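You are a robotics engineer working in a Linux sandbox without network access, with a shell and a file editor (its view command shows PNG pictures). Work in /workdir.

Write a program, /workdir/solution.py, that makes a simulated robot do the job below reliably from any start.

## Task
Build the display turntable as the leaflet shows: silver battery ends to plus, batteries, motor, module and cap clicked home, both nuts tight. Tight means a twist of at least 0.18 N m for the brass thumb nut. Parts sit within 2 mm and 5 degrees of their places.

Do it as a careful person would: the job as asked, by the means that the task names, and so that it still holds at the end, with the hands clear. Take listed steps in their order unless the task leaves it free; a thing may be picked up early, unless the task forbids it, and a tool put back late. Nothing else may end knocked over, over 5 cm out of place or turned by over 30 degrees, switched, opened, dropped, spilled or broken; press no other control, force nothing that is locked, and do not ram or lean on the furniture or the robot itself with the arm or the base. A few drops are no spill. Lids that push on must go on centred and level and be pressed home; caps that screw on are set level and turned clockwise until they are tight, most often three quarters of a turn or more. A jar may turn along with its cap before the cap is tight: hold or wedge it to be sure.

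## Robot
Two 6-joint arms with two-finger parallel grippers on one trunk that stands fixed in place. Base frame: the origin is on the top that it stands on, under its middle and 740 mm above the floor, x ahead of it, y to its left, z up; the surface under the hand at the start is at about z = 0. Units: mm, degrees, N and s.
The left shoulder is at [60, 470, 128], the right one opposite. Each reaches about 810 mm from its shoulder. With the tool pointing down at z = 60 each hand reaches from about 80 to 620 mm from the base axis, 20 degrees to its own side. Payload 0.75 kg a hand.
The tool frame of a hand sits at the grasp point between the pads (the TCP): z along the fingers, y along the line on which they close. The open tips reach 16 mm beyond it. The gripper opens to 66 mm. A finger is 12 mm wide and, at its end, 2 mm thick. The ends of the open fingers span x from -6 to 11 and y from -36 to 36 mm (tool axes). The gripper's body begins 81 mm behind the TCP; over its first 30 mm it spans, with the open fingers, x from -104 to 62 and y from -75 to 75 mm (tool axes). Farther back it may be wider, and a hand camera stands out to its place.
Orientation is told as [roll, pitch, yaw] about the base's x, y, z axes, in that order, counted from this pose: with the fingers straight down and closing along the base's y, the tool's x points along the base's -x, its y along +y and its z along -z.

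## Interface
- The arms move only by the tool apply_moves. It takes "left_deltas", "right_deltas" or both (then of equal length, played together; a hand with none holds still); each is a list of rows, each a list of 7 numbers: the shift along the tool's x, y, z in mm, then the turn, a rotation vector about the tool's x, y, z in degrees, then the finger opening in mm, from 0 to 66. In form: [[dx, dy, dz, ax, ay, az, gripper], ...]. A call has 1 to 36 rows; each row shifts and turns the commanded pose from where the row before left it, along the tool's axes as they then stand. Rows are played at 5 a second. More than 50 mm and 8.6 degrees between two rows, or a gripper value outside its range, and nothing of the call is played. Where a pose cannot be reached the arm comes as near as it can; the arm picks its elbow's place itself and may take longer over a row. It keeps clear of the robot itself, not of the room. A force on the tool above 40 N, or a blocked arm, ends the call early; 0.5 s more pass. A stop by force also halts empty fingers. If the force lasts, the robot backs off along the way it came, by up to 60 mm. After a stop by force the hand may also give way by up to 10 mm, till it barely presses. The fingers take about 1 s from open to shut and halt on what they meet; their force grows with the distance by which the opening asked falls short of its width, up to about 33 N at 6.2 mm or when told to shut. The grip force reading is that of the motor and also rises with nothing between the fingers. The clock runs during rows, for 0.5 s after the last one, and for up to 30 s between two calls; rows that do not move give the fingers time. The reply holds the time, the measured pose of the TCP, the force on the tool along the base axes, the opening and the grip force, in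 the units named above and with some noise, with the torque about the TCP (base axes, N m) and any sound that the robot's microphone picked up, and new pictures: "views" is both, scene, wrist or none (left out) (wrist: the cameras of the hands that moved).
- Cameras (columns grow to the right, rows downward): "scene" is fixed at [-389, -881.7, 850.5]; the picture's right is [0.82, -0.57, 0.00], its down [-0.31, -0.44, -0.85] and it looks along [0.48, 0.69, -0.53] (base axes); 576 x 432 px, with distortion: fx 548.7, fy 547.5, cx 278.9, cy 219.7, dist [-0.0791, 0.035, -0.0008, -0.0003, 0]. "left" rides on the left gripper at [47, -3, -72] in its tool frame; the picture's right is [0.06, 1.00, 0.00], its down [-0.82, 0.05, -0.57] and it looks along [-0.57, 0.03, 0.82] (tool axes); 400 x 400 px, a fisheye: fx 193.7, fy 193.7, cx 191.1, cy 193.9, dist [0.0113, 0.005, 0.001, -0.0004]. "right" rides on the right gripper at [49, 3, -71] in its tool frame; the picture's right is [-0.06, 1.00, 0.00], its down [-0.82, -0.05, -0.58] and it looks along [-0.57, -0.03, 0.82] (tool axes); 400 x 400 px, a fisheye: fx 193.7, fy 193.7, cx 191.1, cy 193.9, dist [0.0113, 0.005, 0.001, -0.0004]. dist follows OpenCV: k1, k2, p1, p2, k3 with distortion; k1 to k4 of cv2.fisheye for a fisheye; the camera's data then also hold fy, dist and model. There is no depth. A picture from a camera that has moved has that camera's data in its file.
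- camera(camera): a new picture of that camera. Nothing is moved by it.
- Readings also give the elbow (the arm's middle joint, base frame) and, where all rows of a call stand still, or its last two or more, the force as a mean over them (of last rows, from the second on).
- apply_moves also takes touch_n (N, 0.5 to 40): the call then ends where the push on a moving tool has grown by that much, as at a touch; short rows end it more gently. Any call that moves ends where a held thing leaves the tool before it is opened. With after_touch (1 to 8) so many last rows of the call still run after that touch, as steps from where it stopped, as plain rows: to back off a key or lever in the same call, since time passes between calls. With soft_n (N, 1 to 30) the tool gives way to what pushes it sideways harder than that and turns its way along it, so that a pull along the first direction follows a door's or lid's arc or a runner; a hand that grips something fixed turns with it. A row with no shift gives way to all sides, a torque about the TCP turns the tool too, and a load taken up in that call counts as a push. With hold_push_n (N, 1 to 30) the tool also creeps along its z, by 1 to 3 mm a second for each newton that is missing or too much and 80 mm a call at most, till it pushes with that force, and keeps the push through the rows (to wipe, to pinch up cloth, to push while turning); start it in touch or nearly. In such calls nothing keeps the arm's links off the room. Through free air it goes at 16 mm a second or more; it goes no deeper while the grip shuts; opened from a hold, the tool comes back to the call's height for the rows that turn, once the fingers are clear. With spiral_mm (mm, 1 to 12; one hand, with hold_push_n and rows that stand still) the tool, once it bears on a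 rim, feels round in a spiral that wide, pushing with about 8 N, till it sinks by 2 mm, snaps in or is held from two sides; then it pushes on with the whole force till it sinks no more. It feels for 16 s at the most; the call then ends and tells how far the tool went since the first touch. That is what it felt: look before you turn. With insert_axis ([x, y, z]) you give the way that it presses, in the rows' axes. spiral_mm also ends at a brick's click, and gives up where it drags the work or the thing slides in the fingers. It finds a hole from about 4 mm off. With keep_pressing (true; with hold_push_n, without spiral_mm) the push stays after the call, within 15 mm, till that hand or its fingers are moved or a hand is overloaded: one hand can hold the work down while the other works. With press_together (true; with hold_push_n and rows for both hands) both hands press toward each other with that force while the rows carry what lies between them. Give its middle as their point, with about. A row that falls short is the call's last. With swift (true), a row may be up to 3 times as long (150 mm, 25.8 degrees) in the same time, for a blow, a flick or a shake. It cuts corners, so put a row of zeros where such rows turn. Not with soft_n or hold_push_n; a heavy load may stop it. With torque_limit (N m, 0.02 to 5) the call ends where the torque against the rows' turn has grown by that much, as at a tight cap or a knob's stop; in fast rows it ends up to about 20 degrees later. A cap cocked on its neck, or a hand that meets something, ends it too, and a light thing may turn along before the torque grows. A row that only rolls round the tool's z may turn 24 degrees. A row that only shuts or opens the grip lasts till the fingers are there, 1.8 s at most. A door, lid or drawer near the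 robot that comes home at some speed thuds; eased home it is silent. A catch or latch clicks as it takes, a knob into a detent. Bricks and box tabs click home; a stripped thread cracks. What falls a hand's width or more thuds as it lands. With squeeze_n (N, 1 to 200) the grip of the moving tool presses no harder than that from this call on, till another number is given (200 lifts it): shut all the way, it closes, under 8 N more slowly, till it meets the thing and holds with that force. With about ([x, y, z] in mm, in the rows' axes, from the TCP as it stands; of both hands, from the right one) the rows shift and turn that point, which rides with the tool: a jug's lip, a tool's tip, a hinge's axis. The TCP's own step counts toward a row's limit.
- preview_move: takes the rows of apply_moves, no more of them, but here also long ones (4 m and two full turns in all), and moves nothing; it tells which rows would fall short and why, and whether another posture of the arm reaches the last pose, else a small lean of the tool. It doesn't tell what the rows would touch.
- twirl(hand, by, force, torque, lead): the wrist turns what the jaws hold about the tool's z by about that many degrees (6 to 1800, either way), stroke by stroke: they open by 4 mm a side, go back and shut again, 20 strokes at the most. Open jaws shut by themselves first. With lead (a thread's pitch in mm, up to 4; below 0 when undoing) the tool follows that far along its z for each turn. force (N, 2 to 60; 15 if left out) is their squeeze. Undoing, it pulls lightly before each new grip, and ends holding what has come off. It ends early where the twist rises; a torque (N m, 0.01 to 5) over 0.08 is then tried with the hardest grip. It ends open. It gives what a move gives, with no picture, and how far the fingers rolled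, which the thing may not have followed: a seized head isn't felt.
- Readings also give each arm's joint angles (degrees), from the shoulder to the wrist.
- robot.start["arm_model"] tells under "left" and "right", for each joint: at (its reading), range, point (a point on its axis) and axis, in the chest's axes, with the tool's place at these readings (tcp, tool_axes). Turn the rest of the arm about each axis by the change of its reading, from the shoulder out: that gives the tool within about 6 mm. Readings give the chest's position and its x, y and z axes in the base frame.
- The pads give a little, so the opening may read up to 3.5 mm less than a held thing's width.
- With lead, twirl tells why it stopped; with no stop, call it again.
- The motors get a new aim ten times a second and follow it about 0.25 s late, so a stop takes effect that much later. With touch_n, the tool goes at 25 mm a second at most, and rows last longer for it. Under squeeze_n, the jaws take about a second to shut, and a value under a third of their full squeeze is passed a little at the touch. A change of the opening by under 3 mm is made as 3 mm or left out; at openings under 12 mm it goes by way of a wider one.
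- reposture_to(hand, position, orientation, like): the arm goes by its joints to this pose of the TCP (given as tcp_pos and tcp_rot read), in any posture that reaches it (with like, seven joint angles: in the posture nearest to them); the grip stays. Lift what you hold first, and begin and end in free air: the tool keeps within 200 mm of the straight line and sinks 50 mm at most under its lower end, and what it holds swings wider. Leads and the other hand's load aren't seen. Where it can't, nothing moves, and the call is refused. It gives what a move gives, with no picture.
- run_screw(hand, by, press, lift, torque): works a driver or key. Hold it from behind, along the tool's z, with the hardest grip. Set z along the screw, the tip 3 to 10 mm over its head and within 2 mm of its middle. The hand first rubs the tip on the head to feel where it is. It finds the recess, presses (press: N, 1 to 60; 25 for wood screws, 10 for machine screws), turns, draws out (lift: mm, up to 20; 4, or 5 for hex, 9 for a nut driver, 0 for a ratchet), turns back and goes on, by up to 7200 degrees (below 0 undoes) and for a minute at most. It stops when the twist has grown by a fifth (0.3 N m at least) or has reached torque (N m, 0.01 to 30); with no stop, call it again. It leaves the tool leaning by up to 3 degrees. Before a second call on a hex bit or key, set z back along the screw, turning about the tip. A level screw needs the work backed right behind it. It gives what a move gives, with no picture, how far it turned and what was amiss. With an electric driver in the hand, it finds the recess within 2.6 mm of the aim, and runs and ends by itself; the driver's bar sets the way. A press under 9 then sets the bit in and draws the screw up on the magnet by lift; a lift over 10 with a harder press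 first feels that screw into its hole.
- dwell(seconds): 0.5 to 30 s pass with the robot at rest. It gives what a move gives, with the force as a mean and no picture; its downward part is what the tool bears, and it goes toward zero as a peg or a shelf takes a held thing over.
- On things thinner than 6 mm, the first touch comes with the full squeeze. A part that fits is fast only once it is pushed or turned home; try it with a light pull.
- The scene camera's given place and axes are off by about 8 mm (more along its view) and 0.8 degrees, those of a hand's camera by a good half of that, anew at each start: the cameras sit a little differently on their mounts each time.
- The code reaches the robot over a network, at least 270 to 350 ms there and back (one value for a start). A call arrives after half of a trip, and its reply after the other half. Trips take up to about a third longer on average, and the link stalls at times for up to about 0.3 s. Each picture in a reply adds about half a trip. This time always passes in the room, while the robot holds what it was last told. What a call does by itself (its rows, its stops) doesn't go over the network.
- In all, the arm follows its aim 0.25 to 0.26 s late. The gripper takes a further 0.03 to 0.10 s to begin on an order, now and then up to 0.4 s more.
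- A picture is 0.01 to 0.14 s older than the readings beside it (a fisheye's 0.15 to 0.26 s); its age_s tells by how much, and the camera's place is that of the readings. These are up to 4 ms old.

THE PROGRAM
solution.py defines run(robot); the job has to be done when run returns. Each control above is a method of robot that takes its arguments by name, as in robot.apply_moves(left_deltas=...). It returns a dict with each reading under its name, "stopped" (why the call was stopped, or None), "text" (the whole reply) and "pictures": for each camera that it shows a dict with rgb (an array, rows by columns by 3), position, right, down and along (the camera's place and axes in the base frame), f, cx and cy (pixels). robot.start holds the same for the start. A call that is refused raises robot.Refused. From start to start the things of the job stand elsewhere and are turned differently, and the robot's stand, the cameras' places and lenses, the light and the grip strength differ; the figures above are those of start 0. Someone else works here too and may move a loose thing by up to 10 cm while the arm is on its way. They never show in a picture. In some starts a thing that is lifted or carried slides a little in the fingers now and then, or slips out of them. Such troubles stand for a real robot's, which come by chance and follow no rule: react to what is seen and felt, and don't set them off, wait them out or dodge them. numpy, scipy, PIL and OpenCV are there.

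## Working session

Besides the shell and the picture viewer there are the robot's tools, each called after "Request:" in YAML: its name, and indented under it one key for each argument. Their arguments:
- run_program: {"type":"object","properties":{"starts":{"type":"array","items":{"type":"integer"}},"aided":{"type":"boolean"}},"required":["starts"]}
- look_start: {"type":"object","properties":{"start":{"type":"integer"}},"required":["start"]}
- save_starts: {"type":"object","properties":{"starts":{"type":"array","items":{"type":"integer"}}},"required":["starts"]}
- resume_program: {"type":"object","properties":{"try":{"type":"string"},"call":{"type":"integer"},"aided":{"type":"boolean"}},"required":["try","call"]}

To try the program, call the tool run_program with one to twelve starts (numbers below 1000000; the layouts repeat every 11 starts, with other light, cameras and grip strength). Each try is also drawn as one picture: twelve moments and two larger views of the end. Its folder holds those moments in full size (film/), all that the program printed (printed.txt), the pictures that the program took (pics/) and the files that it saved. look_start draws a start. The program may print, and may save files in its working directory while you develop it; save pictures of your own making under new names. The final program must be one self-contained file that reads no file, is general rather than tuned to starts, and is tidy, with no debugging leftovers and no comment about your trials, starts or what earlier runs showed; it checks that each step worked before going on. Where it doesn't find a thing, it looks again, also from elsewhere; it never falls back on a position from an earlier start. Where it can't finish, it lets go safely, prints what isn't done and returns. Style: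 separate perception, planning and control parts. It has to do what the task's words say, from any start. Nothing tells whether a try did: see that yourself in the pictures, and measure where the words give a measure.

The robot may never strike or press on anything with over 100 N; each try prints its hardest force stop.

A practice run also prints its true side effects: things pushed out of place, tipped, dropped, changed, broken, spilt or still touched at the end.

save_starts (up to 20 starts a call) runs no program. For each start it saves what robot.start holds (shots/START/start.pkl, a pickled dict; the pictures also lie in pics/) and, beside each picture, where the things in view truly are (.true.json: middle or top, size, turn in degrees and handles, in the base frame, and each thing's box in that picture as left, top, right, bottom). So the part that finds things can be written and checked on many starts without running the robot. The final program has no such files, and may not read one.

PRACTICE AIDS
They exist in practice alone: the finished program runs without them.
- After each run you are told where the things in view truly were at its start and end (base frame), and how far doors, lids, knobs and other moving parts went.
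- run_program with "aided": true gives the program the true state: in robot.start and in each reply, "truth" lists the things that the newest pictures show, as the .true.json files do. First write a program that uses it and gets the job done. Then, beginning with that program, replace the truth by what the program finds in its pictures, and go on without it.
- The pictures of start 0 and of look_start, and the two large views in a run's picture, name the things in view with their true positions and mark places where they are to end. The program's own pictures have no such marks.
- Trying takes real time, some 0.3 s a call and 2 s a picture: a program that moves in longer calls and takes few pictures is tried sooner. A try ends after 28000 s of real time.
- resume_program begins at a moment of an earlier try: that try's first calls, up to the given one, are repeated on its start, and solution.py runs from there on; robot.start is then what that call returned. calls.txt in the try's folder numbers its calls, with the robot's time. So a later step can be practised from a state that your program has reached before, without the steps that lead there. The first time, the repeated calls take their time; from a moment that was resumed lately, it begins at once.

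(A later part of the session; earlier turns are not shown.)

Request:
run_program:
  starts: [91,92,93,94,95,96,97,98,99,100,101,102]
  aided: true

```text
start 91: the program crashed; ended at 53 s after 13 calls; force stops 0; side effects: none; picture: runs/044_start91/film.png
truly, at the start (base frame, mm): white gear middle [213.0, -395.0, 17.0], turned -90.0 degrees; yellow gear middle [207.0, -180.0, 17.0], turned 25.0 degrees; blue gear middle [235.0, -311.0, 17.0], turned -5.0 degrees; red drive gear middle [477.0, -430.0, 36.0], turned 32.0 degrees; clear top plate middle [433.0, 306.0, 18.0], turned -171.0 degrees; steel ball middle [433.0, 192.0, 17.0], turned 55.0 degrees; steel ball middle [203.0, 112.0, 17.0], turned -179.0 degrees; steel ball middle [401.0, 193.0, 17.0], turned -162.0 degrees; black platter middle [368.0, -265.0, 19.0], turned -90.0 degrees; green battery middle [229.0, 351.0, 17.0], turned -179.0 degrees; green battery middle [191.0, 273.0, 19.0], turned 27.0 degrees; brass thumb nut middle [308.0, 148.0, 17.0], turned 23.0 degrees; brass thumb nut middle [273.0, 104.0, 17.0], turned -87.0 degrees; round motor middle [222.0, 172.0, 22.0], turned 51.0 degrees; speed module middle [174.0, 72.0, 19.0], turned -123.0 degrees; silver centre cap middle [332.0, -388.0, 17.0], turned 36.0 degrees
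truly, at the end (base frame, mm): white gear middle [213.0, -395.0, 17.0], turned -90.0 degrees; yellow gear middle [207.0, -180.0, 17.0], turned 25.0 degrees; blue gear middle [235.0, -311.0, 17.0], turned -5.0 degrees; red drive gear middle [477.0, -430.0, 36.0], turned 32.0 degrees; clear top plate middle [433.0, 306.0, 18.0], turned -171.0 degrees; steel ball middle [203.0, 112.0, 17.0], turned -179.0 degrees; black platter middle [368.0, -265.0, 19.0], turned -90.0 degrees; green battery middle [229.0, 351.0, 17.0], turned -179.0 degrees; green battery middle [191.0, 273.0, 19.0], turned 27.0 degrees; brass thumb nut middle [308.0, 148.0, 17.0], turned 23.0 degrees; brass thumb nut middle [273.0, 104.0, 17.0], turned -87.0 degrees; round motor middle [222.0, 172.0, 22.0], turned 51.0 degrees; speed module middle [174.0, 72.0, 19.0], turned -123.0 degrees; silver centre cap middle [332.0, -388.0, 17.0], turned 36.0 degrees; turntable chassis middle [313.0, -40.0, 47.0], turned -90.0 degrees; turntable project board middle [313.0, -40.0, 7.0], turned -90.0 degrees
Traceback (most recent call last):
  File "solution.py", line 2733, in run
    else: _run(robot)
          ~~~~^^^^^^^
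  File "solution.py", line 2666, in run
    builder.build()
    ~~~~~~~~~~~~~^^
  File "solution.py", line 2751, in build
    self.scout.get_bearings(); self.scout.survey()
    ~~~~~~~~~~~~~~~~~~~~~~~^^
  File "solution.py", line 2124, in get_bearings
    self._calibrate(arm)
    ~~~~~~~~~~~~~~~^^^^^
  File "solution.py", line 2160, in _calibrate
    log("calibrated", arm.side, calibration.values, len(calibration.chassis_views), len(calibration.finger_views))
    ~~~^^^^^^^^^^^^^^^^^^^^^^^^^^^^^^^^^^^^^^^^^^^^^^^^^^^^^^^^^^^^^^^^^^^^^^^^^^^^^^^^^^^^^^^^^^^^^^^^^^^^^^^^^^^
  File "solution.py", line 36, in log
    print(*(f"{w:.2f}" if isinstance(w, float) else w for w in words), file=_LOG[0], flush=True)
    ~~~~~^^^^^^^^^^^^^^^^^^^^^^^^^^^^^^^^^^^^^^^^^^^^^^^^^^^^^^^^^^^^^^^^^^^^^^^^^^^^^^^^^^^^^^^
TypeError: print() got an unexpected keyword argument 'file'

During handling of the above exception, another exception occurred:

Traceback (most recent call last):
  File "solution.py", line 2734, in run
    except Exception: log(traceback.format_exc()); print(traceback.format_exc()[-150:])
                      ~~~^^^^^^^^^^^^^^^^^^^^^^^^
  File "solution.py", line 36, in log
    print(*(f"{w:.2f}" if isinstance(w, float) else w for w in words), file=_LOG[0], flush=True)
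    ~~~~~^^^^^^^^^^^^^^^^^^^^^^^^^^^^^^^^^^^^^^^^^^^^^^^^^^^^^^^^^^^^^^^^^^^^^^^^^^^^^^^^^^^^^^^
TypeError: print() got an unexpected keyword argument 'file'

start 92: the program crashed; ended at 50 s after 13 calls; force stops 0; side effects: none; picture: runs/044_start92/film.png
truly, at the start (base frame, mm): white gear middle [349.0, -186.0, 17.0], turned -80.0 degrees; yellow gear middle [168.0, -155.0, 17.0], turned -155.0 degrees; blue gear middle [226.0, -228.0, 17.0], turned -72.0 degrees; red drive gear middle [317.0, -301.0, 39.0], turned 100.0 degrees; clear top plate middle [373.0, 335.0, 18.0], turned -90.0 degrees; steel ball middle [267.0, 452.0, 17.0], turned -16.0 degrees; steel ball middle [163.0, 95.0, 17.0], turned 37.0 degrees; steel ball middle [239.0, 294.0, 17.0], turned -116.0 degrees; black platter middle [451.0, -330.0, 19.0], turned 169.0 degrees; green battery middle [164.0, 203.0, 17.0], turned 9.0 degrees; green battery middle [134.0, 153.0, 7.0], turned -92.0 degrees; brass thumb nut middle [242.0, 185.0, 17.0], turned -114.0 degrees; brass thumb nut middle [187.0, -8.0, 17.0], turned -134.0 degrees; round motor middle [188.0, 346.0, 22.0], turned 131.0 degrees; speed module middle [212.0, 467.0, 16.0], turned 78.0 degrees; silver centre cap middle [451.0, -197.0, 17.0], turned -35.0 degrees
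truly, at the end (base frame, mm): white gear middle [349.0, -186.0, 17.0], turned -80.0 degrees; yellow gear middle [168.0, -155.0, 17.0], turned -155.0 degrees; blue gear middle [226.0, -228.0, 17.0], turned -72.0 degrees; red drive gear middle [317.0, -301.0, 39.0], turned 100.0 degrees; clear top plate middle [373.0, 335.0, 18.0], turned -90.0 degrees; steel ball middle [267.0, 452.0, 17.0], turned -16.0 degrees; steel ball middle [163.0, 95.0, 17.0], turned 37.0 degrees; steel ball middle [239.0, 294.0, 17.0], turned -116.0 degrees; black platter middle [451.0, -330.0, 19.0], turned 169.0 degrees; green battery middle [164.0, 203.0, 17.0], turned 9.0 degrees; green battery middle [134.0, 153.0, 7.0], turned -92.0 degrees; brass thumb nut middle [242.0, 185.0, 17.0], turned -114.0 degrees; brass thumb nut middle [187.0, -8.0, 17.0], turned -134.0 degrees; round motor middle [188.0, 346.0, 22.0], turned 131.0 degrees; speed module middle [212.0, 467.0, 16.0], turned 78.0 degrees; silver centre cap middle [451.0, -197.0, 17.0], turned -35.0 degrees
Traceback (most recent call last):
  File "solution.py", line 2733, in run
    else: _run(robot)
          ~~~~^^^^^^^
  File "solution.py", line 2666, in run
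    builder.build()
    ~~~~~~~~~~~~~^^
  File "solution.py", line 2751, in build
    self.scout.get_bearings(); self.scout.survey()
    ~~~~~~~~~~~~~~~~~~~~~~~^^
  File "solution.py", line 2124, in get_bearings
    self._calibrate(arm)
    ~~~~~~~~~~~~~~~^^^^^
  File "solution.py", line 2160, in _calibrate
    log("calibrated", arm.side, calibration.values, len(calibration.chassis_views), len(calibration.finger_views))
    ~~~^^^^^^^^^^^^^^^^^^^^^^^^^^^^^^^^^^^^^^^^^^^^^^^^^^^^^^^^^^^^^^^^^^^^^^^^^^^^^^^^^^^^^^^^^^^^^^^^^^^^^^^^^^^
  File "solution.py", line 36, in log
    print(*(f"{w:.2f}" if isinstance(w, float) else w for w in words), file=_LOG[0], flush=True)
    ~~~~~^^^^^^^^^^^^^^^^^^^^^^^^^^^^^^^^^^^^^^^^^^^^^^^^^^^^^^^^^^^^^^^^^^^^^^^^^^^^^^^^^^^^^^^
TypeError: print() got an unexpected keyword argument 'file'

During handling of the above exception, another exception occurred:

Traceback (most recent call last):
  File "solution.py", line 2734, in run
    except Exception: log(traceback.format_exc()); print(traceback.format_exc()[-150:])
                      ~~~^^^^^^^^^^^^^^^^^^^^^^^^
  File "solution.py", line 36, in log
    print(*(f"{w:.2f}" if isinstance(w, float) else w for w in words), file=_LOG[0], flush=True)
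    ~~~~~^^^^^^^^^^^^^^^^^^^^^^^^^^^^^^^^^^^^^^^^^^^^^^^^^^^^^^^^^^^^^^^^^^^^^^^^^^^^^^^^^^^^^^^
TypeError: print() got an unexpected keyword argument 'file'

start 93: the program crashed; ended at 51 s after 13 calls; force stops 0; side effects: none; picture: runs/044_start93/film.png
truly, at the start (base frame, mm): white gear middle [243.0, -73.0, 17.0], turned -168.0 degrees; yellow gear middle [208.0, -146.0, 15.0], turned -131.0 degrees; blue gear middle [337.0, -271.0, 17.0], turned -20.0 degrees; red drive gear middle [351.0, -141.0, 39.0], turned -39.0 degrees; clear top plate middle [460.0, 339.0, 18.0], turned 178.0 degrees; steel ball middle [260.0, 63.0, 17.0], turned -13.0 degrees; steel ball middle [314.0, 145.0, 17.0], turned 155.0 degrees; steel ball middle [346.0, 161.0, 17.0], turned 14.0 degrees; black platter middle [505.0, -367.0, 19.0], turned 18.0 degrees; green battery middle [280.0, 284.0, 17.0], turned -148.0 degrees; green battery middle [214.0, 396.0, 17.0], turned -137.0 degrees; brass thumb nut middle [237.0, 263.0, 17.0], turned -41.0 degrees; brass thumb nut middle [214.0, 159.0, 17.0], turned 102.0 degrees; round motor middle [250.0, 100.0, 22.0], turned -91.0 degrees; speed module middle [278.0, 423.0, 9.0], turned -3.0 degrees; silver centre cap middle [265.0, -400.0, 11.0], turned -20.0 degrees
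truly, at the end (base frame, mm): white gear middle [243.0, -73.0, 17.0], turned -168.0 degrees; yellow gear middle [208.0, -146.0, 15.0], turned -131.0 degrees; blue gear middle [337.0, -271.0, 17.0], turned -20.0 degrees; red drive gear middle [351.0, -141.0, 39.0], turned -39.0 degrees; clear top plate middle [460.0, 339.0, 18.0], turned 178.0 degrees; steel ball middle [260.0, 63.0, 17.0], turned -13.0 degrees; steel ball middle [314.0, 145.0, 17.0], turned 155.0 degrees; steel ball middle [346.0, 161.0, 17.0], turned 14.0 degrees; black platter middle [505.0, -367.0, 19.0], turned 18.0 degrees; green battery middle [280.0, 284.0, 17.0], turned -148.0 degrees; green battery middle [214.0, 396.0, 17.0], turned -137.0 degrees; brass thumb nut middle [237.0, 263.0, 17.0], turned -41.0 degrees; brass thumb nut middle [214.0, 159.0, 17.0], turned 102.0 degrees; round motor middle [250.0, 100.0, 22.0], turned -91.0 degrees; speed module middle [278.0, 423.0, 9.0], turned -3.0 degrees; silver centre cap middle [265.0, -400.0, 11.0], turned -20.0 degrees
Traceback (most recent call last):
  File "solution.py", line 2733, in run
    else: _run(robot)
          ~~~~^^^^^^^
  File "solution.py", line 2666, in run
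    builder.build()
    ~~~~~~~~~~~~~^^
  File "solution.py", line 2751, in build
    self.scout.get_bearings(); self.scout.survey()
    ~~~~~~~~~~~~~~~~~~~~~~~^^
  File "solution.py", line 2124, in get_bearings
    self._calibrate(arm)
    ~~~~~~~~~~~~~~~^^^^^
  File "solution.py", line 2160, in _calibrate
    log("calibrated", arm.side, calibration.values, len(calibration.chassis_views), len(calibration.finger_views))
    ~~~^^^^^^^^^^^^^^^^^^^^^^^^^^^^^^^^^^^^^^^^^^^^^^^^^^^^^^^^^^^^^^^^^^^^^^^^^^^^^^^^^^^^^^^^^^^^^^^^^^^^^^^^^^^
  File "solution.py", line 36, in log
    print(*(f"{w:.2f}" if isinstance(w, float) else w for w in words), file=_LOG[0], flush=True)
    ~~~~~^^^^^^^^^^^^^^^^^^^^^^^^^^^^^^^^^^^^^^^^^^^^^^^^^^^^^^^^^^^^^^^^^^^^^^^^^^^^^^^^^^^^^^^
TypeError: print() got an unexpected keyword argument 'file'

During handling of the above exception, another exception occurred:

Traceback (most recent call last):
  File "solution.py", line 2734, in run
    except Exception: log(traceback.format_exc()); print(traceback.format_exc()[-150:])
                      ~~~^^^^^^^^^^^^^^^^^^^^^^^^
  File "solution.py", line 36, in log
    print(*(f"{w:.2f}" if isinstance(w, float) else w for w in words), file=_LOG[0], flush=True)
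    ~~~~~^^^^^^^^^^^^^^^^^^^^^^^^^^^^^^^^^^^^^^^^^^^^^^^^^^^^^^^^^^^^^^^^^^^^^^^^^^^^^^^^^^^^^^^
TypeError: print() got an unexpected keyword argument 'file'

start 94: the program crashed; ended at 55 s after 13 calls; force stops 0; side effects: none; picture: runs/044_start94/film.png
truly, at the start (base frame, mm): white gear middle [205.0, -433.0, 17.0], turned 127.0 degrees; yellow gear middle [234.0, -191.0, 17.0], turned 45.0 degrees; blue gear middle [213.0, -310.0, 17.0], turned -90.0 degrees; red drive gear middle [342.0, -391.0, 39.0], turned -25.0 degrees; clear top plate middle [373.0, 235.0, 18.0], turned -90.0 degrees; steel ball middle [278.0, 359.0, 17.0], turned -75.0 degrees; steel ball middle [168.0, 334.0, 17.0], turned 150.0 degrees; steel ball middle [152.0, -33.0, 7.0], turned 77.0 degrees; black platter middle [368.0, -265.0, 19.0], turned -90.0 degrees; green battery middle [209.0, 267.0, 17.0], turned 175.0 degrees; green battery middle [225.0, 334.0, 17.0], turned 92.0 degrees; brass thumb nut middle [305.0, 97.0, 17.0], turned -41.0 degrees; brass thumb nut middle [200.0, -119.0, 17.0], turned 120.0 degrees; round motor middle [185.0, 88.0, 22.0], turned 16.0 degrees; speed module middle [179.0, 174.0, 19.0], turned 167.0 degrees; silver centre cap middle [457.0, -413.0, 17.0], turned 50.0 degrees
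truly, at the end (base frame, mm): white gear middle [205.0, -433.0, 17.0], turned 127.0 degrees; yellow gear middle [234.0, -191.0, 17.0], turned 45.0 degrees; blue gear middle [213.0, -310.0, 17.0], turned -90.0 degrees; red drive gear middle [342.0, -391.0, 39.0], turned -25.0 degrees; clear top plate middle [373.0, 235.0, 18.0], turned -90.0 degrees; steel ball middle [278.0, 359.0, 17.0], turned -75.0 degrees; steel ball middle [168.0, 334.0, 17.0], turned 150.0 degrees; steel ball middle [152.0, -33.0, 7.0], turned 77.0 degrees; black platter middle [368.0, -265.0, 19.0], turned -90.0 degrees; green battery middle [209.0, 267.0, 17.0], turned 175.0 degrees; green battery middle [225.0, 334.0, 17.0], turned 92.0 degrees; brass thumb nut middle [305.0, 97.0, 17.0], turned -41.0 degrees; brass thumb nut middle [200.0, -119.0, 17.0], turned 120.0 degrees; round motor middle [185.0, 88.0, 22.0], turned 16.0 degrees; speed module middle [179.0, 174.0, 19.0], turned 167.0 degrees; silver centre cap middle [457.0, -413.0, 17.0], turned 50.0 degrees
Traceback (most recent call last):
  File "solution.py", line 2733, in run
    else: _run(robot)
          ~~~~^^^^^^^
  File "solution.py", line 2666, in run
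    builder.build()
    ~~~~~~~~~~~~~^^
  File "solution.py", line 2751, in build
    self.scout.get_bearings(); self.scout.survey()
    ~~~~~~~~~~~~~~~~~~~~~~~^^
  File "solution.py", line 2124, in get_bearings
    self._calibrate(arm)
    ~~~~~~~~~~~~~~~^^^^^
  File "solution.py", line 2160, in _calibrate
    log("calibrated", arm.side, calibration.values, len(calibration.chassis_views), len(calibration.finger_views))
    ~~~^^^^^^^^^^^^^^^^^^^^^^^^^^^^^^^^^^^^^^^^^^^^^^^^^^^^^^^^^^^^^^^^^^^^^^^^^^^^^^^^^^^^^^^^^^^^^^^^^^^^^^^^^^^
  File "solution.py", line 36, in log
    print(*(f"{w:.2f}" if isinstance(w, float) else w for w in words), file=_LOG[0], flush=True)
    ~~~~~^^^^^^^^^^^^^^^^^^^^^^^^^^^^^^^^^^^^^^^^^^^^^^^^^^^^^^^^^^^^^^^^^^^^^^^^^^^^^^^^^^^^^^^
TypeError: print() got an unexpected keyword argument 'file'

During handling of the above exception, another exception occurred:

Traceback (most recent call last):
  File "solution.py", line 2734, in run
    except Exception: log(traceback.format_exc()); print(traceback.format_exc()[-150:])
                      ~~~^^^^^^^^^^^^^^^^^^^^^^^^
  File "solution.py", line 36, in log
    print(*(f"{w:.2f}" if isinstance(w, float) else w for w in words), file=_LOG[0], flush=True)
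    ~~~~~^^^^^^^^^^^^^^^^^^^^^^^^^^^^^^^^^^^^^^^^^^^^^^^^^^^^^^^^^^^^^^^^^^^^^^^^^^^^^^^^^^^^^^^
TypeError: print() got an unexpected keyword argument 'file'

start 95: the program crashed; ended at 55 s after 13 calls; force stops 0; side effects: none; picture: runs/044_start95/film.png
truly, at the start (base frame, mm): white gear middle [270.0, -298.0, 15.0], turned -121.0 degrees; yellow gear middle [224.0, -137.0, 17.0], turned -127.0 degrees; blue gear middle [257.0, -219.0, 17.0], turned -113.0 degrees; red drive gear middle [401.0, -243.0, 39.0], turned 79.0 degrees; clear top plate middle [493.0, 419.0, 18.0], turned -173.0 degrees; steel ball middle [252.0, 285.0, 17.0], turned 171.0 degrees; steel ball middle [220.0, 277.0, 17.0], turned 20.0 degrees; steel ball middle [240.0, 30.0, 17.0], turned 88.0 degrees; black platter middle [418.0, -115.0, 19.0], turned -90.0 degrees; green battery middle [304.0, 552.0, 7.0], turned -148.0 degrees; green battery middle [309.0, 425.0, 17.0], turned -6.0 degrees; brass thumb nut middle [220.0, 323.0, 17.0], turned -65.0 degrees; brass thumb nut middle [278.0, -47.0, 17.0], turned -43.0 degrees; round motor middle [219.0, 453.0, 22.0], turned 105.0 degrees; speed module middle [361.0, 249.0, 19.0], turned -105.0 degrees; silver centre cap middle [496.0, -242.0, 17.0], turned -69.0 degrees
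truly, at the end (base frame, mm): white gear middle [270.0, -298.0, 15.0], turned -121.0 degrees; yellow gear middle [224.0, -137.0, 17.0], turned -127.0 degrees; blue gear middle [257.0, -219.0, 17.0], turned -113.0 degrees; red drive gear middle [401.0, -243.0, 39.0], turned 79.0 degrees; clear top plate middle [493.0, 419.0, 18.0], turned -173.0 degrees; steel ball middle [252.0, 285.0, 17.0], turned 171.0 degrees; steel ball middle [220.0, 277.0, 17.0], turned 20.0 degrees; steel ball middle [240.0, 30.0, 17.0], turned 88.0 degrees; black platter middle [418.0, -115.0, 19.0], turned -90.0 degrees; green battery middle [304.0, 552.0, 7.0], turned -148.0 degrees; green battery middle [309.0, 425.0, 17.0], turned -6.0 degrees; brass thumb nut middle [220.0, 323.0, 17.0], turned -65.0 degrees; brass thumb nut middle [278.0, -47.0, 17.0], turned -43.0 degrees; round motor middle [219.0, 453.0, 22.0], turned 105.0 degrees; speed module middle [361.0, 249.0, 19.0], turned -105.0 degrees; silver centre cap middle [496.0, -242.0, 17.0], turned -69.0 degrees
Traceback (most recent call last):
  File "solution.py", line 2733, in run
    else: _run(robot)
          ~~~~^^^^^^^
  File "solution.py", line 2666, in run
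    builder.build()
    ~~~~~~~~~~~~~^^
  File "solution.py", line 2751, in build
    self.scout.get_bearings(); self.scout.survey()
    ~~~~~~~~~~~~~~~~~~~~~~~^^
  File "solution.py", line 2124, in get_bearings
    self._calibrate(arm)
    ~~~~~~~~~~~~~~~^^^^^
  File "solution.py", line 2160, in _calibrate
    log("calibrated", arm.side, calibration.values, len(calibration.chassis_views), len(calibration.finger_views))
    ~~~^^^^^^^^^^^^^^^^^^^^^^^^^^^^^^^^^^^^^^^^^^^^^^^^^^^^^^^^^^^^^^^^^^^^^^^^^^^^^^^^^^^^^^^^^^^^^^^^^^^^^^^^^^^
  File "solution.py", line 36, in log
    print(*(f"{w:.2f}" if isinstance(w, float) else w for w in words), file=_LOG[0], flush=True)
    ~~~~~^^^^^^^^^^^^^^^^^^^^^^^^^^^^^^^^^^^^^^^^^^^^^^^^^^^^^^^^^^^^^^^^^^^^^^^^^^^^^^^^^^^^^^^
TypeError: print() got an unexpected keyword argument 'file'

During handling of the above exception, another exception occurred:

Traceback (most recent call last):
  File "solution.py", line 2734, in run
    except Exception: log(traceback.format_exc()); print(traceback.format_exc()[-150:])
                      ~~~^^^^^^^^^^^^^^^^^^^^^^^^
  File "solution.py", line 36, in log
    print(*(f"{w:.2f}" if isinstance(w, float) else w for w in words), file=_LOG[0], flush=True)
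    ~~~~~^^^^^^^^^^^^^^^^^^^^^^^^^^^^^^^^^^^^^^^^^^^^^^^^^^^^^^^^^^^^^^^^^^^^^^^^^^^^^^^^^^^^^^^
TypeError: print() got an unexpected keyword argument 'file'

start 96: the program crashed; ended at 53 s after 13 calls; force stops 0; side effects: none; picture: runs/044_start96/film.png
truly, at the start (base frame, mm): white gear middle [286.0, -273.0, 17.0], turned 76.0 degrees; yellow gear middle [202.0, -33.0, 14.0], turned 154.0 degrees; blue gear middle [508.0, -254.0, 17.0], turned -112.0 degrees; red drive gear middle [382.0, -266.0, 39.0], turned 158.0 degrees; clear top plate middle [496.0, 440.0, 18.0], turned 3.0 degrees; steel ball middle [235.0, 426.0, 17.0], turned 172.0 degrees; steel ball middle [113.0, 144.0, 7.0], turned -82.0 degrees; steel ball middle [206.0, 240.0, 7.0], turned 117.0 degrees; black platter middle [347.0, -72.0, 19.0], turned 88.0 degrees; green battery middle [325.0, 249.0, 17.0], turned 3.0 degrees; green battery middle [251.0, 567.0, 7.0], turned 168.0 degrees; brass thumb nut middle [217.0, 186.0, 17.0], turned 124.0 degrees; brass thumb nut middle [285.0, 370.0, 17.0], turned -91.0 degrees; round motor middle [258.0, 259.0, 22.0], turned 104.0 degrees; speed module middle [228.0, 315.0, 19.0], turned -50.0 degrees; silver centre cap middle [271.0, -208.0, 17.0], turned -104.0 degrees
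truly, at the end (base frame, mm): white gear middle [286.0, -273.0, 17.0], turned 76.0 degrees; yellow gear middle [202.0, -33.0, 14.0], turned 154.0 degrees; blue gear middle [508.0, -254.0, 17.0], turned -112.0 degrees; red drive gear middle [382.0, -266.0, 39.0], turned 158.0 degrees; clear top plate middle [496.0, 440.0, 18.0], turned 3.0 degrees; steel ball middle [235.0, 426.0, 17.0], turned 172.0 degrees; steel ball middle [113.0, 144.0, 7.0], turned -82.0 degrees; steel ball middle [206.0, 240.0, 7.0], turned 117.0 degrees; black platter middle [347.0, -72.0, 19.0], turned 88.0 degrees; green battery middle [325.0, 249.0, 17.0], turned 3.0 degrees; green battery middle [251.0, 567.0, 7.0], turned 168.0 degrees; brass thumb nut middle [217.0, 186.0, 17.0], turned 124.0 degrees; brass thumb nut middle [285.0, 370.0, 17.0], turned -91.0 degrees; round motor middle [258.0, 259.0, 22.0], turned 104.0 degrees; speed module middle [228.0, 315.0, 19.0], turned -50.0 degrees; silver centre cap middle [271.0, -208.0, 17.0], turned -104.0 degrees
Traceback (most recent call last):
  File "solution.py", line 2733, in run
    else: _run(robot)
          ~~~~^^^^^^^
  File "solution.py", line 2666, in run
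    builder.build()
    ~~~~~~~~~~~~~^^
  File "solution.py", line 2751, in build
    self.scout.get_bearings(); self.scout.survey()
    ~~~~~~~~~~~~~~~~~~~~~~~^^
  File "solution.py", line 2124, in get_bearings
    self._calibrate(arm)
    ~~~~~~~~~~~~~~~^^^^^
  File "solution.py", line 2160, in _calibrate
    log("calibrated", arm.side, calibration.values, len(calibration.chassis_views), len(calibration.finger_views))
    ~~~^^^^^^^^^^^^^^^^^^^^^^^^^^^^^^^^^^^^^^^^^^^^^^^^^^^^^^^^^^^^^^^^^^^^^^^^^^^^^^^^^^^^^^^^^^^^^^^^^^^^^^^^^^^
  File "solution.py", line 36, in log
    print(*(f"{w:.2f}" if isinstance(w, float) else w for w in words), file=_LOG[0], flush=True)
    ~~~~~^^^^^^^^^^^^^^^^^^^^^^^^^^^^^^^^^^^^^^^^^^^^^^^^^^^^^^^^^^^^^^^^^^^^^^^^^^^^^^^^^^^^^^^
TypeError: print() got an unexpected keyword argument 'file'

During handling of the above exception, another exception occurred:

Traceback (most recent call last):
  File "solution.py", line 2734, in run
    except Exception: log(traceback.format_exc()); print(traceback.format_exc()[-150:])
                      ~~~^^^^^^^^^^^^^^^^^^^^^^^^
  File "solution.py", line 36, in log
    print(*(f"{w:.2f}" if isinstance(w, float) else w for w in words), file=_LOG[0], flush=True)
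    ~~~~~^^^^^^^^^^^^^^^^^^^^^^^^^^^^^^^^^^^^^^^^^^^^^^^^^^^^^^^^^^^^^^^^^^^^^^^^^^^^^^^^^^^^^^^
TypeError: print() got an unexpected keyword argument 'file'

start 97: the program crashed; ended at 51 s after 13 calls; force stops 0; side effects: none; picture: runs/044_start97/film.png
truly, at the start (base frame, mm): white gear middle [284.0, -236.0, 17.0], turned 71.0 degrees; yellow gear middle [240.0, 6.0, 17.0], turned 96.0 degrees; blue gear middle [226.0, -135.0, 17.0], turned 89.0 degrees; red drive gear middle [356.0, -302.0, 37.0], turned 174.0 degrees; clear top plate middle [423.0, 385.0, 18.0], turned -90.0 degrees; steel ball middle [335.0, 241.0, 17.0], turned 148.0 degrees; steel ball middle [204.0, 87.0, 7.0], turned -14.0 degrees; steel ball middle [301.0, 235.0, 17.0], turned 162.0 degrees; black platter middle [418.0, -115.0, 19.0], turned -90.0 degrees; green battery middle [325.0, 470.0, 17.0], turned -81.0 degrees; green battery middle [223.0, 292.0, 17.0], turned 152.0 degrees; brass thumb nut middle [311.0, -20.0, 17.0], turned 33.0 degrees; brass thumb nut middle [205.0, 202.0, 12.0], turned 66.0 degrees; round motor middle [233.0, 354.0, 22.0], turned 126.0 degrees; speed module middle [207.0, 438.0, 16.0], turned -44.0 degrees; silver centre cap middle [434.0, -278.0, 17.0], turned -104.0 degrees
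truly, at the end (base frame, mm): white gear middle [284.0, -236.0, 17.0], turned 71.0 degrees; yellow gear middle [240.0, 6.0, 17.0], turned 96.0 degrees; blue gear middle [226.0, -135.0, 17.0], turned 89.0 degrees; red drive gear middle [356.0, -302.0, 37.0], turned 174.0 degrees; clear top plate middle [423.0, 385.0, 18.0], turned -90.0 degrees; steel ball middle [335.0, 241.0, 17.0], turned 148.0 degrees; steel ball middle [204.0, 87.0, 7.0], turned -14.0 degrees; steel ball middle [301.0, 235.0, 17.0], turned 162.0 degrees; black platter middle [418.0, -115.0, 19.0], turned -90.0 degrees; green battery middle [325.0, 470.0, 17.0], turned -81.0 degrees; green battery middle [223.0, 292.0, 17.0], turned 152.0 degrees; brass thumb nut middle [311.0, -20.0, 17.0], turned 33.0 degrees; brass thumb nut middle [205.0, 202.0, 12.0], turned 66.0 degrees; round motor middle [233.0, 354.0, 22.0], turned 126.0 degrees; speed module middle [207.0, 438.0, 16.0], turned -44.0 degrees; silver centre cap middle [434.0, -278.0, 17.0], turned -104.0 degrees
Traceback (most recent call last):
  File "solution.py", line 2733, in run
    else: _run(robot)
          ~~~~^^^^^^^
  File "solution.py", line 2666, in run
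    builder.build()
    ~~~~~~~~~~~~~^^
  File "solution.py", line 2751, in build
    self.scout.get_bearings(); self.scout.survey()
    ~~~~~~~~~~~~~~~~~~~~~~~^^
  File "solution.py", line 2124, in get_bearings
    self._calibrate(arm)
    ~~~~~~~~~~~~~~~^^^^^
  File "solution.py", line 2160, in _calibrate
    log("calibrated", arm.side, calibration.values, len(calibration.chassis_views), len(calibration.finger_views))
    ~~~^^^^^^^^^^^^^^^^^^^^^^^^^^^^^^^^^^^^^^^^^^^^^^^^^^^^^^^^^^^^^^^^^^^^^^^^^^^^^^^^^^^^^^^^^^^^^^^^^^^^^^^^^^^
  File "solution.py", line 36, in log
    print(*(f"{w:.2f}" if isinstance(w, float) else w for w in words), file=_LOG[0], flush=True)
    ~~~~~^^^^^^^^^^^^^^^^^^^^^^^^^^^^^^^^^^^^^^^^^^^^^^^^^^^^^^^^^^^^^^^^^^^^^^^^^^^^^^^^^^^^^^^
TypeError: print() got an unexpected keyword argument 'file'

During handling of the above exception, another exception occurred:

Traceback (most recent call last):
  File "solution.py", line 2734, in run
    except Exception: log(traceback.format_exc()); print(traceback.format_exc()[-150:])
                      ~~~^^^^^^^^^^^^^^^^^^^^^^^^
  File "solution.py", line 36, in log
    print(*(f"{w:.2f}" if isinstance(w, float) else w for w in words), file=_LOG[0], flush=True)
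    ~~~~~^^^^^^^^^^^^^^^^^^^^^^^^^^^^^^^^^^^^^^^^^^^^^^^^^^^^^^^^^^^^^^^^^^^^^^^^^^^^^^^^^^^^^^^
TypeError: print() got an unexpected keyword argument 'file'

start 98: the program crashed; ended at 53 s after 13 calls; force stops 0; side effects: none; picture: runs/044_start98/film.png
truly, at the start (base frame, mm): white gear middle [266.0, -382.0, 17.0], turned -93.0 degrees; yellow gear middle [181.0, -132.0, 17.0], turned -110.0 degrees; blue gear middle [171.0, -275.0, 17.0], turned -70.0 degrees; red drive gear middle [358.0, -399.0, 39.0], turned -70.0 degrees; clear top plate middle [360.0, 353.0, 18.0], turned 95.0 degrees; steel ball middle [438.0, 225.0, 17.0], turned -40.0 degrees; steel ball middle [270.0, 102.0, 17.0], turned 60.0 degrees; steel ball middle [232.0, 105.0, 17.0], turned 135.0 degrees; black platter middle [388.0, -279.0, 19.0], turned -179.0 degrees; green battery middle [211.0, 161.0, 17.0], turned 38.0 degrees; green battery middle [375.0, 206.0, 17.0], turned -89.0 degrees; brass thumb nut middle [165.0, 32.0, 17.0], turned -82.0 degrees; brass thumb nut middle [245.0, -262.0, 17.0], turned -60.0 degrees; round motor middle [309.0, 154.0, 22.0], turned 24.0 degrees; speed module middle [154.0, 197.0, 15.0], turned 169.0 degrees; silver centre cap middle [434.0, -413.0, 17.0], turned 171.0 degrees
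truly, at the end (base frame, mm): white gear middle [266.0, -382.0, 17.0], turned -93.0 degrees; yellow gear middle [181.0, -132.0, 17.0], turned -110.0 degrees; blue gear middle [171.0, -275.0, 17.0], turned -70.0 degrees; red drive gear middle [358.0, -399.0, 39.0], turned -70.0 degrees; clear top plate middle [360.0, 353.0, 18.0], turned 95.0 degrees; steel ball middle [438.0, 225.0, 17.0], turned -40.0 degrees; steel ball middle [270.0, 102.0, 17.0], turned 60.0 degrees; steel ball middle [232.0, 105.0, 17.0], turned 135.0 degrees; black platter middle [388.0, -279.0, 19.0], turned -179.0 degrees; green battery middle [211.0, 161.0, 17.0], turned 38.0 degrees; green battery middle [375.0, 206.0, 17.0], turned -89.0 degrees; brass thumb nut middle [165.0, 32.0, 17.0], turned -82.0 degrees; brass thumb nut middle [245.0, -262.0, 17.0], turned -60.0 degrees; round motor middle [309.0, 154.0, 22.0], turned 24.0 degrees; speed module middle [154.0, 197.0, 15.0], turned 169.0 degrees; silver centre cap middle [434.0, -413.0, 17.0], turned 171.0 degrees
Traceback (most recent call last):
  File "solution.py", line 2733, in run
    else: _run(robot)
          ~~~~^^^^^^^
  File "solution.py", line 2666, in run
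    builder.build()
    ~~~~~~~~~~~~~^^
  File "solution.py", line 2751, in build
    self.scout.get_bearings(); self.scout.survey()
    ~~~~~~~~~~~~~~~~~~~~~~~^^
  File "solution.py", line 2124, in get_bearings
    self._calibrate(arm)
    ~~~~~~~~~~~~~~~^^^^^
  File "solution.py", line 2160, in _calibrate
    log("calibrated", arm.side, calibration.values, len(calibration.chassis_views), len(calibration.finger_views))
    ~~~^^^^^^^^^^^^^^^^^^^^^^^^^^^^^^^^^^^^^^^^^^^^^^^^^^^^^^^^^^^^^^^^^^^^^^^^^^^^^^^^^^^^^^^^^^^^^^^^^^^^^^^^^^^
  File "solution.py", line 36, in log
    print(*(f"{w:.2f}" if isinstance(w, float) else w for w in words), file=_LOG[0], flush=True)
    ~~~~~^^^^^^^^^^^^^^^^^^^^^^^^^^^^^^^^^^^^^^^^^^^^^^^^^^^^^^^^^^^^^^^^^^^^^^^^^^^^^^^^^^^^^^^
TypeError: print() got an unexpected keyword argument 'file'

During handling of the above exception, another exception occurred:

Traceback (most recent call last):
  File "solution.py", line 2734, in run
    except Exception: log(traceback.format_exc()); print(traceback.format_exc()[-150:])
                      ~~~^^^^^^^^^^^^^^^^^^^^^^^^
  File "solution.py", line 36, in log
    print(*(f"{w:.2f}" if isinstance(w, float) else w for w in words), file=_LOG[0], flush=True)
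    ~~~~~^^^^^^^^^^^^^^^^^^^^^^^^^^^^^^^^^^^^^^^^^^^^^^^^^^^^^^^^^^^^^^^^^^^^^^^^^^^^^^^^^^^^^^^
TypeError: print() got an unexpected keyword argument 'file'

start 99: the program crashed; ended at 59 s after 15 calls; force stops 0; side effects: none; picture: runs/044_start99/film.png
truly, at the start (base frame, mm): white gear middle [213.0, -245.0, 17.0], turned -90.0 degrees; yellow gear middle [210.0, -42.0, 17.0], turned 170.0 degrees; blue gear middle [283.0, -176.0, 17.0], turned 153.0 degrees; red drive gear middle [288.0, -263.0, 39.0], turned -123.0 degrees; clear top plate middle [373.0, 385.0, 18.0], turned -90.0 degrees; steel ball middle [249.0, 297.0, 17.0], turned 125.0 degrees; steel ball middle [262.0, 229.0, 17.0], turned -174.0 degrees; steel ball middle [180.0, 25.0, 17.0], turned -162.0 degrees; black platter middle [468.0, -258.0, 18.0], turned -87.0 degrees; green battery middle [209.0, 522.0, 7.0], turned -12.0 degrees; green battery middle [189.0, 285.0, 17.0], turned -1.0 degrees; brass thumb nut middle [241.0, 411.0, 17.0], turned -171.0 degrees; brass thumb nut middle [183.0, 188.0, 17.0], turned -92.0 degrees; round motor middle [224.0, 340.0, 22.0], turned 77.0 degrees; speed module middle [158.0, 120.0, 17.0], turned -134.0 degrees; silver centre cap middle [476.0, -141.0, 11.0], turned 87.0 degrees
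truly, at the end (base frame, mm): white gear middle [213.0, -245.0, 17.0], turned -90.0 degrees; yellow gear middle [210.0, -42.0, 17.0], turned 170.0 degrees; blue gear middle [283.0, -176.0, 17.0], turned 153.0 degrees; red drive gear middle [288.0, -263.0, 39.0], turned -123.0 degrees; clear top plate middle [373.0, 385.0, 18.0], turned -90.0 degrees; steel ball middle [249.0, 297.0, 17.0], turned 125.0 degrees; steel ball middle [262.0, 229.0, 17.0], turned -174.0 degrees; steel ball middle [180.0, 25.0, 17.0], turned -162.0 degrees; black platter middle [468.0, -258.0, 18.0], turned -87.0 degrees; green battery middle [209.0, 522.0, 7.0], turned -12.0 degrees; green battery middle [189.0, 285.0, 17.0], turned -1.0 degrees; brass thumb nut middle [241.0, 411.0, 17.0], turned -171.0 degrees; brass thumb nut middle [183.0, 188.0, 17.0], turned -92.0 degrees; round motor middle [224.0, 340.0, 22.0], turned 77.0 degrees; speed module middle [158.0, 120.0, 17.0], turned -134.0 degrees; silver centre cap middle [476.0, -141.0, 11.0], turned 87.0 degrees
Traceback (most recent call last):
  File "solution.py", line 2733, in run
    else: _run(robot)
          ~~~~^^^^^^^
  File "solution.py", line 2666, in run
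    builder.build()
    ~~~~~~~~~~~~~^^
  File "solution.py", line 2751, in build
    self.scout.get_bearings(); self.scout.survey()
    ~~~~~~~~~~~~~~~~~~~~~~~^^
  File "solution.py", line 2124, in get_bearings
    self._calibrate(arm)
    ~~~~~~~~~~~~~~~^^^^^
  File "solution.py", line 2160, in _calibrate
    log("calibrated", arm.side, calibration.values, len(calibration.chassis_views), len(calibration.finger_views))
    ~~~^^^^^^^^^^^^^^^^^^^^^^^^^^^^^^^^^^^^^^^^^^^^^^^^^^^^^^^^^^^^^^^^^^^^^^^^^^^^^^^^^^^^^^^^^^^^^^^^^^^^^^^^^^^
  File "solution.py", line 36, in log
    print(*(f"{w:.2f}" if isinstance(w, float) else w for w in words), file=_LOG[0], flush=True)
    ~~~~~^^^^^^^^^^^^^^^^^^^^^^^^^^^^^^^^^^^^^^^^^^^^^^^^^^^^^^^^^^^^^^^^^^^^^^^^^^^^^^^^^^^^^^^
TypeError: print() got an unexpected keyword argument 'file'

During handling of the above exception, another exception occurred:

Traceback (most recent call last):
  File "solution.py", line 2734, in run
    except Exception: log(traceback.format_exc()); print(traceback.format_exc()[-150:])
                      ~~~^^^^^^^^^^^^^^^^^^^^^^^^
  File "solution.py", line 36, in log
    print(*(f"{w:.2f}" if isinstance(w, float) else w for w in words), file=_LOG[0], flush=True)
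    ~~~~~^^^^^^^^^^^^^^^^^^^^^^^^^^^^^^^^^^^^^^^^^^^^^^^^^^^^^^^^^^^^^^^^^^^^^^^^^^^^^^^^^^^^^^^
TypeError: print() got an unexpected keyword argument 'file'

start 100: the program crashed; ended at 55 s after 14 calls; force stops 0; side effects: none; picture: runs/044_start100/film.png
truly, at the start (base frame, mm): white gear middle [517.0, -288.0, 16.0], turned 86.0 degrees; yellow gear middle [225.0, -63.0, 17.0], turned 19.0 degrees; blue gear middle [228.0, -137.0, 17.0], turned -9.0 degrees; red drive gear middle [382.0, -257.0, 39.0], turned -45.0 degrees; clear top plate middle [423.0, 385.0, 18.0], turned -90.0 degrees; steel ball middle [202.0, 93.0, 7.0], turned 99.0 degrees; steel ball middle [246.0, 240.0, 17.0], turned -90.0 degrees; steel ball middle [238.0, 303.0, 17.0], turned 110.0 degrees; black platter middle [418.0, -115.0, 19.0], turned -90.0 degrees; green battery middle [308.0, 249.0, 17.0], turned 150.0 degrees; green battery middle [203.0, 197.0, 7.0], turned -88.0 degrees; brass thumb nut middle [257.0, 140.0, 17.0], turned -126.0 degrees; brass thumb nut middle [288.0, -100.0, 17.0], turned 127.0 degrees; round motor middle [247.0, 410.0, 22.0], turned -13.0 degrees; speed module middle [241.0, 18.0, 19.0], turned 39.0 degrees; silver centre cap middle [319.0, -154.0, 17.0], turned 151.0 degrees
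truly, at the end (base frame, mm): white gear middle [517.0, -288.0, 16.0], turned 86.0 degrees; yellow gear middle [225.0, -63.0, 17.0], turned 19.0 degrees; blue gear middle [228.0, -137.0, 17.0], turned -9.0 degrees; red drive gear middle [382.0, -257.0, 39.0], turned -45.0 degrees; clear top plate middle [423.0, 385.0, 18.0], turned -90.0 degrees; steel ball middle [202.0, 93.0, 7.0], turned 99.0 degrees; steel ball middle [246.0, 240.0, 17.0], turned -90.0 degrees; steel ball middle [238.0, 303.0, 17.0], turned 110.0 degrees; black platter middle [418.0, -115.0, 19.0], turned -90.0 degrees; green battery middle [308.0, 249.0, 17.0], turned 150.0 degrees; green battery middle [203.0, 197.0, 7.0], turned -88.0 degrees; brass thumb nut middle [257.0, 140.0, 17.0], turned -126.0 degrees; brass thumb nut middle [288.0, -100.0, 17.0], turned 127.0 degrees; round motor middle [247.0, 410.0, 22.0], turned -13.0 degrees; speed module middle [241.0, 18.0, 19.0], turned 39.0 degrees; silver centre cap middle [319.0, -154.0, 17.0], turned 151.0 degrees
Traceback (most recent call last):
  File "solution.py", line 2733, in run
    else: _run(robot)
          ~~~~^^^^^^^
  File "solution.py", line 2666, in run
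    builder.build()
    ~~~~~~~~~~~~~^^
  File "solution.py", line 2751, in build
    self.scout.get_bearings(); self.scout.survey()
    ~~~~~~~~~~~~~~~~~~~~~~~^^
  File "solution.py", line 2124, in get_bearings
    self._calibrate(arm)
    ~~~~~~~~~~~~~~~^^^^^
  File "solution.py", line 2160, in _calibrate
    log("calibrated", arm.side, calibration.values, len(calibration.chassis_views), len(calibration.finger_views))
    ~~~^^^^^^^^^^^^^^^^^^^^^^^^^^^^^^^^^^^^^^^^^^^^^^^^^^^^^^^^^^^^^^^^^^^^^^^^^^^^^^^^^^^^^^^^^^^^^^^^^^^^^^^^^^^
  File "solution.py", line 36, in log
    print(*(f"{w:.2f}" if isinstance(w, float) else w for w in words), file=_LOG[0], flush=True)
    ~~~~~^^^^^^^^^^^^^^^^^^^^^^^^^^^^^^^^^^^^^^^^^^^^^^^^^^^^^^^^^^^^^^^^^^^^^^^^^^^^^^^^^^^^^^^
TypeError: print() got an unexpected keyword argument 'file'

During handling of the above exception, another exception occurred:

Traceback (most recent call last):
  File "solution.py", line 2734, in run
    except Exception: log(traceback.format_exc()); print(traceback.format_exc()[-150:])
                      ~~~^^^^^^^^^^^^^^^^^^^^^^^^
  File "solution.py", line 36, in log
    print(*(f"{w:.2f}" if isinstance(w, float) else w for w in words), file=_LOG[0], flush=True)
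    ~~~~~^^^^^^^^^^^^^^^^^^^^^^^^^^^^^^^^^^^^^^^^^^^^^^^^^^^^^^^^^^^^^^^^^^^^^^^^^^^^^^^^^^^^^^^
TypeError: print() got an unexpected keyword argument 'file'

start 101: the program crashed; ended at 49 s after 13 calls; force stops 0; side effects: none; picture: runs/044_start101/film.png
truly, at the start (base frame, mm): white gear middle [272.0, -208.0, 17.0], turned -14.0 degrees; yellow gear middle [217.0, -131.0, 17.0], turned 87.0 degrees; blue gear middle [443.0, -332.0, 17.0], turned 150.0 degrees; red drive gear middle [358.0, -348.0, 39.0], turned -90.0 degrees; clear top plate middle [423.0, 285.0, 18.0], turned -90.0 degrees; steel ball middle [302.0, 315.0, 17.0], turned -150.0 degrees; steel ball middle [247.0, 137.0, 17.0], turned 128.0 degrees; black platter middle [418.0, -215.0, 19.0], turned -90.0 degrees; green battery middle [248.0, 458.0, 7.0], turned -1.0 degrees; green battery middle [255.0, 355.0, 17.0], turned -90.0 degrees; brass thumb nut middle [206.0, 75.0, 11.0], turned -21.0 degrees; brass thumb nut middle [205.0, -209.0, 11.0], turned 115.0 degrees; round motor middle [286.0, 229.0, 22.0], turned -134.0 degrees; speed module middle [383.0, 417.0, 16.0], turned 77.0 degrees; silver centre cap middle [501.0, -401.0, 11.0], turned 76.0 degrees; turntable chassis middle [363.0, 10.0, 47.0], turned -90.0 degrees
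truly, at the end (base frame, mm): white gear middle [272.0, -208.0, 17.0], turned -14.0 degrees; yellow gear middle [217.0, -131.0, 17.0], turned 87.0 degrees; blue gear middle [443.0, -332.0, 17.0], turned 150.0 degrees; red drive gear middle [358.0, -348.0, 39.0], turned -90.0 degrees; clear top plate middle [423.0, 285.0, 18.0], turned -90.0 degrees; steel ball middle [302.0, 315.0, 17.0], turned -150.0 degrees; steel ball middle [247.0, 137.0, 17.0], turned 128.0 degrees; black platter middle [418.0, -215.0, 19.0], turned -90.0 degrees; green battery middle [248.0, 458.0, 7.0], turned -1.0 degrees; green battery middle [255.0, 355.0, 17.0], turned -90.0 degrees; brass thumb nut middle [206.0, 75.0, 11.0], turned -21.0 degrees; brass thumb nut middle [205.0, -209.0, 11.0], turned 115.0 degrees; round motor middle [286.0, 229.0, 22.0], turned -134.0 degrees; speed module middle [383.0, 417.0, 16.0], turned 77.0 degrees; silver centre cap middle [501.0, -401.0, 11.0], turned 76.0 degrees; turntable chassis middle [363.0, 10.0, 47.0], turned -90.0 degrees
Traceback (most recent call last):
  File "solution.py", line 2733, in run
    else: _run(robot)
          ~~~~^^^^^^^
  File "solution.py", line 2666, in run
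    builder.build()
    ~~~~~~~~~~~~~^^
  File "solution.py", line 2751, in build
    self.scout.get_bearings(); self.scout.survey()
    ~~~~~~~~~~~~~~~~~~~~~~~^^
  File "solution.py", line 2124, in get_bearings
    self._calibrate(arm)
    ~~~~~~~~~~~~~~~^^^^^
  File "solution.py", line 2160, in _calibrate
    log("calibrated", arm.side, calibration.values, len(calibration.chassis_views), len(calibration.finger_views))
    ~~~^^^^^^^^^^^^^^^^^^^^^^^^^^^^^^^^^^^^^^^^^^^^^^^^^^^^^^^^^^^^^^^^^^^^^^^^^^^^^^^^^^^^^^^^^^^^^^^^^^^^^^^^^^^
  File "solution.py", line 36, in log
    print(*(f"{w:.2f}" if isinstance(w, float) else w for w in words), file=_LOG[0], flush=True)
    ~~~~~^^^^^^^^^^^^^^^^^^^^^^^^^^^^^^^^^^^^^^^^^^^^^^^^^^^^^^^^^^^^^^^^^^^^^^^^^^^^^^^^^^^^^^^
TypeError: print() got an unexpected keyword argument 'file'

During handling of the above exception, another exception occurred:

Traceback (most recent call last):
  File "solution.py", line 2734, in run
    except Exception: log(traceback.format_exc()); print(traceback.format_exc()[-150:])
                      ~~~^^^^^^^^^^^^^^^^^^^^^^^^
  File "solution.py", line 36, in log
    print(*(f"{w:.2f}" if isinstance(w, float) else w for w in words), file=_LOG[0], flush=True)
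    ~~~~~^^^^^^^^^^^^^^^^^^^^^^^^^^^^^^^^^^^^^^^^^^^^^^^^^^^^^^^^^^^^^^^^^^^^^^^^^^^^^^^^^^^^^^^
TypeError: print() got an unexpected keyword argument 'file'

start 102: the program crashed; ended at 51 s after 13 calls; force stops 0; side effects: none; picture: runs/044_start102/film.png
truly, at the start (base frame, mm): white gear middle [213.0, -395.0, 17.0], turned -90.0 degrees; yellow gear middle [207.0, -180.0, 17.0], turned 25.0 degrees; blue gear middle [235.0, -311.0, 17.0], turned -5.0 degrees; red drive gear middle [476.0, -430.0, 36.0], turned 32.0 degrees; clear top plate middle [433.0, 306.0, 18.0], turned -171.0 degrees; steel ball middle [433.0, 192.0, 17.0], turned 55.0 degrees; steel ball middle [203.0, 112.0, 17.0], turned -179.0 degrees; steel ball middle [401.0, 193.0, 17.0], turned -162.0 degrees; black platter middle [368.0, -265.0, 19.0], turned -90.0 degrees; green battery middle [229.0, 351.0, 17.0], turned -179.0 degrees; green battery middle [191.0, 273.0, 19.0], turned 26.0 degrees; brass thumb nut middle [308.0, 148.0, 17.0], turned 23.0 degrees; brass thumb nut middle [273.0, 104.0, 17.0], turned -88.0 degrees; round motor middle [222.0, 172.0, 22.0], turned 51.0 degrees; speed module middle [174.0, 72.0, 19.0], turned -123.0 degrees; silver centre cap middle [332.0, -388.0, 17.0], turned 36.0 degrees
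truly, at the end (base frame, mm): white gear middle [213.0, -395.0, 17.0], turned -90.0 degrees; yellow gear middle [207.0, -180.0, 17.0], turned 25.0 degrees; blue gear middle [235.0, -311.0, 17.0], turned -5.0 degrees; red drive gear middle [476.0, -430.0, 36.0], turned 32.0 degrees; clear top plate middle [433.0, 306.0, 18.0], turned -171.0 degrees; steel ball middle [203.0, 112.0, 17.0], turned -179.0 degrees; black platter middle [368.0, -265.0, 19.0], turned -90.0 degrees; green battery middle [229.0, 351.0, 17.0], turned -179.0 degrees; green battery middle [191.0, 273.0, 19.0], turned 26.0 degrees; brass thumb nut middle [308.0, 148.0, 17.0], turned 23.0 degrees; brass thumb nut middle [273.0, 104.0, 17.0], turned -88.0 degrees; round motor middle [222.0, 172.0, 22.0], turned 51.0 degrees; speed module middle [174.0, 72.0, 19.0], turned -123.0 degrees; silver centre cap middle [332.0, -388.0, 17.0], turned 36.0 degrees; turntable chassis middle [313.0, -40.0, 47.0], turned -90.0 degrees; turntable project board middle [313.0, -40.0, 7.0], turned -90.0 degrees
Traceback (most recent call last):
  File "solution.py", line 2733, in run
    else: _run(robot)
          ~~~~^^^^^^^
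  File "solution.py", line 2666, in run
    builder.build()
    ~~~~~~~~~~~~~^^
  File "solution.py", line 2751, in build
    self.scout.get_bearings(); self.scout.survey()
    ~~~~~~~~~~~~~~~~~~~~~~~^^
  File "solution.py", line 2124, in get_bearings
    self._calibrate(arm)
    ~~~~~~~~~~~~~~~^^^^^
  File "solution.py", line 2160, in _calibrate
    log("calibrated", arm.side, calibration.values, len(calibration.chassis_views), len(calibration.finger_views))
    ~~~^^^^^^^^^^^^^^^^^^^^^^^^^^^^^^^^^^^^^^^^^^^^^^^^^^^^^^^^^^^^^^^^^^^^^^^^^^^^^^^^^^^^^^^^^^^^^^^^^^^^^^^^^^^
  File "solution.py", line 36, in log
    print(*(f"{w:.2f}" if isinstance(w, float) else w for w in words), file=_LOG[0], flush=True)
    ~~~~~^^^^^^^^^^^^^^^^^^^^^^^^^^^^^^^^^^^^^^^^^^^^^^^^^^^^^^^^^^^^^^^^^^^^^^^^^^^^^^^^^^^^^^^
TypeError: print() got an unexpected keyword argument 'file'

During handling of the above exception, another exception occurred:

Traceback (most recent call last):
  File "solution.py", line 2734, in run
    except Exception: log(traceback.format_exc()); print(traceback.format_exc()[-150:])
                      ~~~^^^^^^^^^^^^^^^^^^^^^^^^
  File "solution.py", line 36, in log
    print(*(f"{w:.2f}" if isinstance(w, float) else w for w in words), file=_LOG[0], flush=True)
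    ~~~~~^^^^^^^^^^^^^^^^^^^^^^^^^^^^^^^^^^^^^^^^^^^^^^^^^^^^^^^^^^^^^^^^^^^^^^^^^^^^^^^^^^^^^^^
TypeError: print() got an unexpected keyword argument 'file'
```

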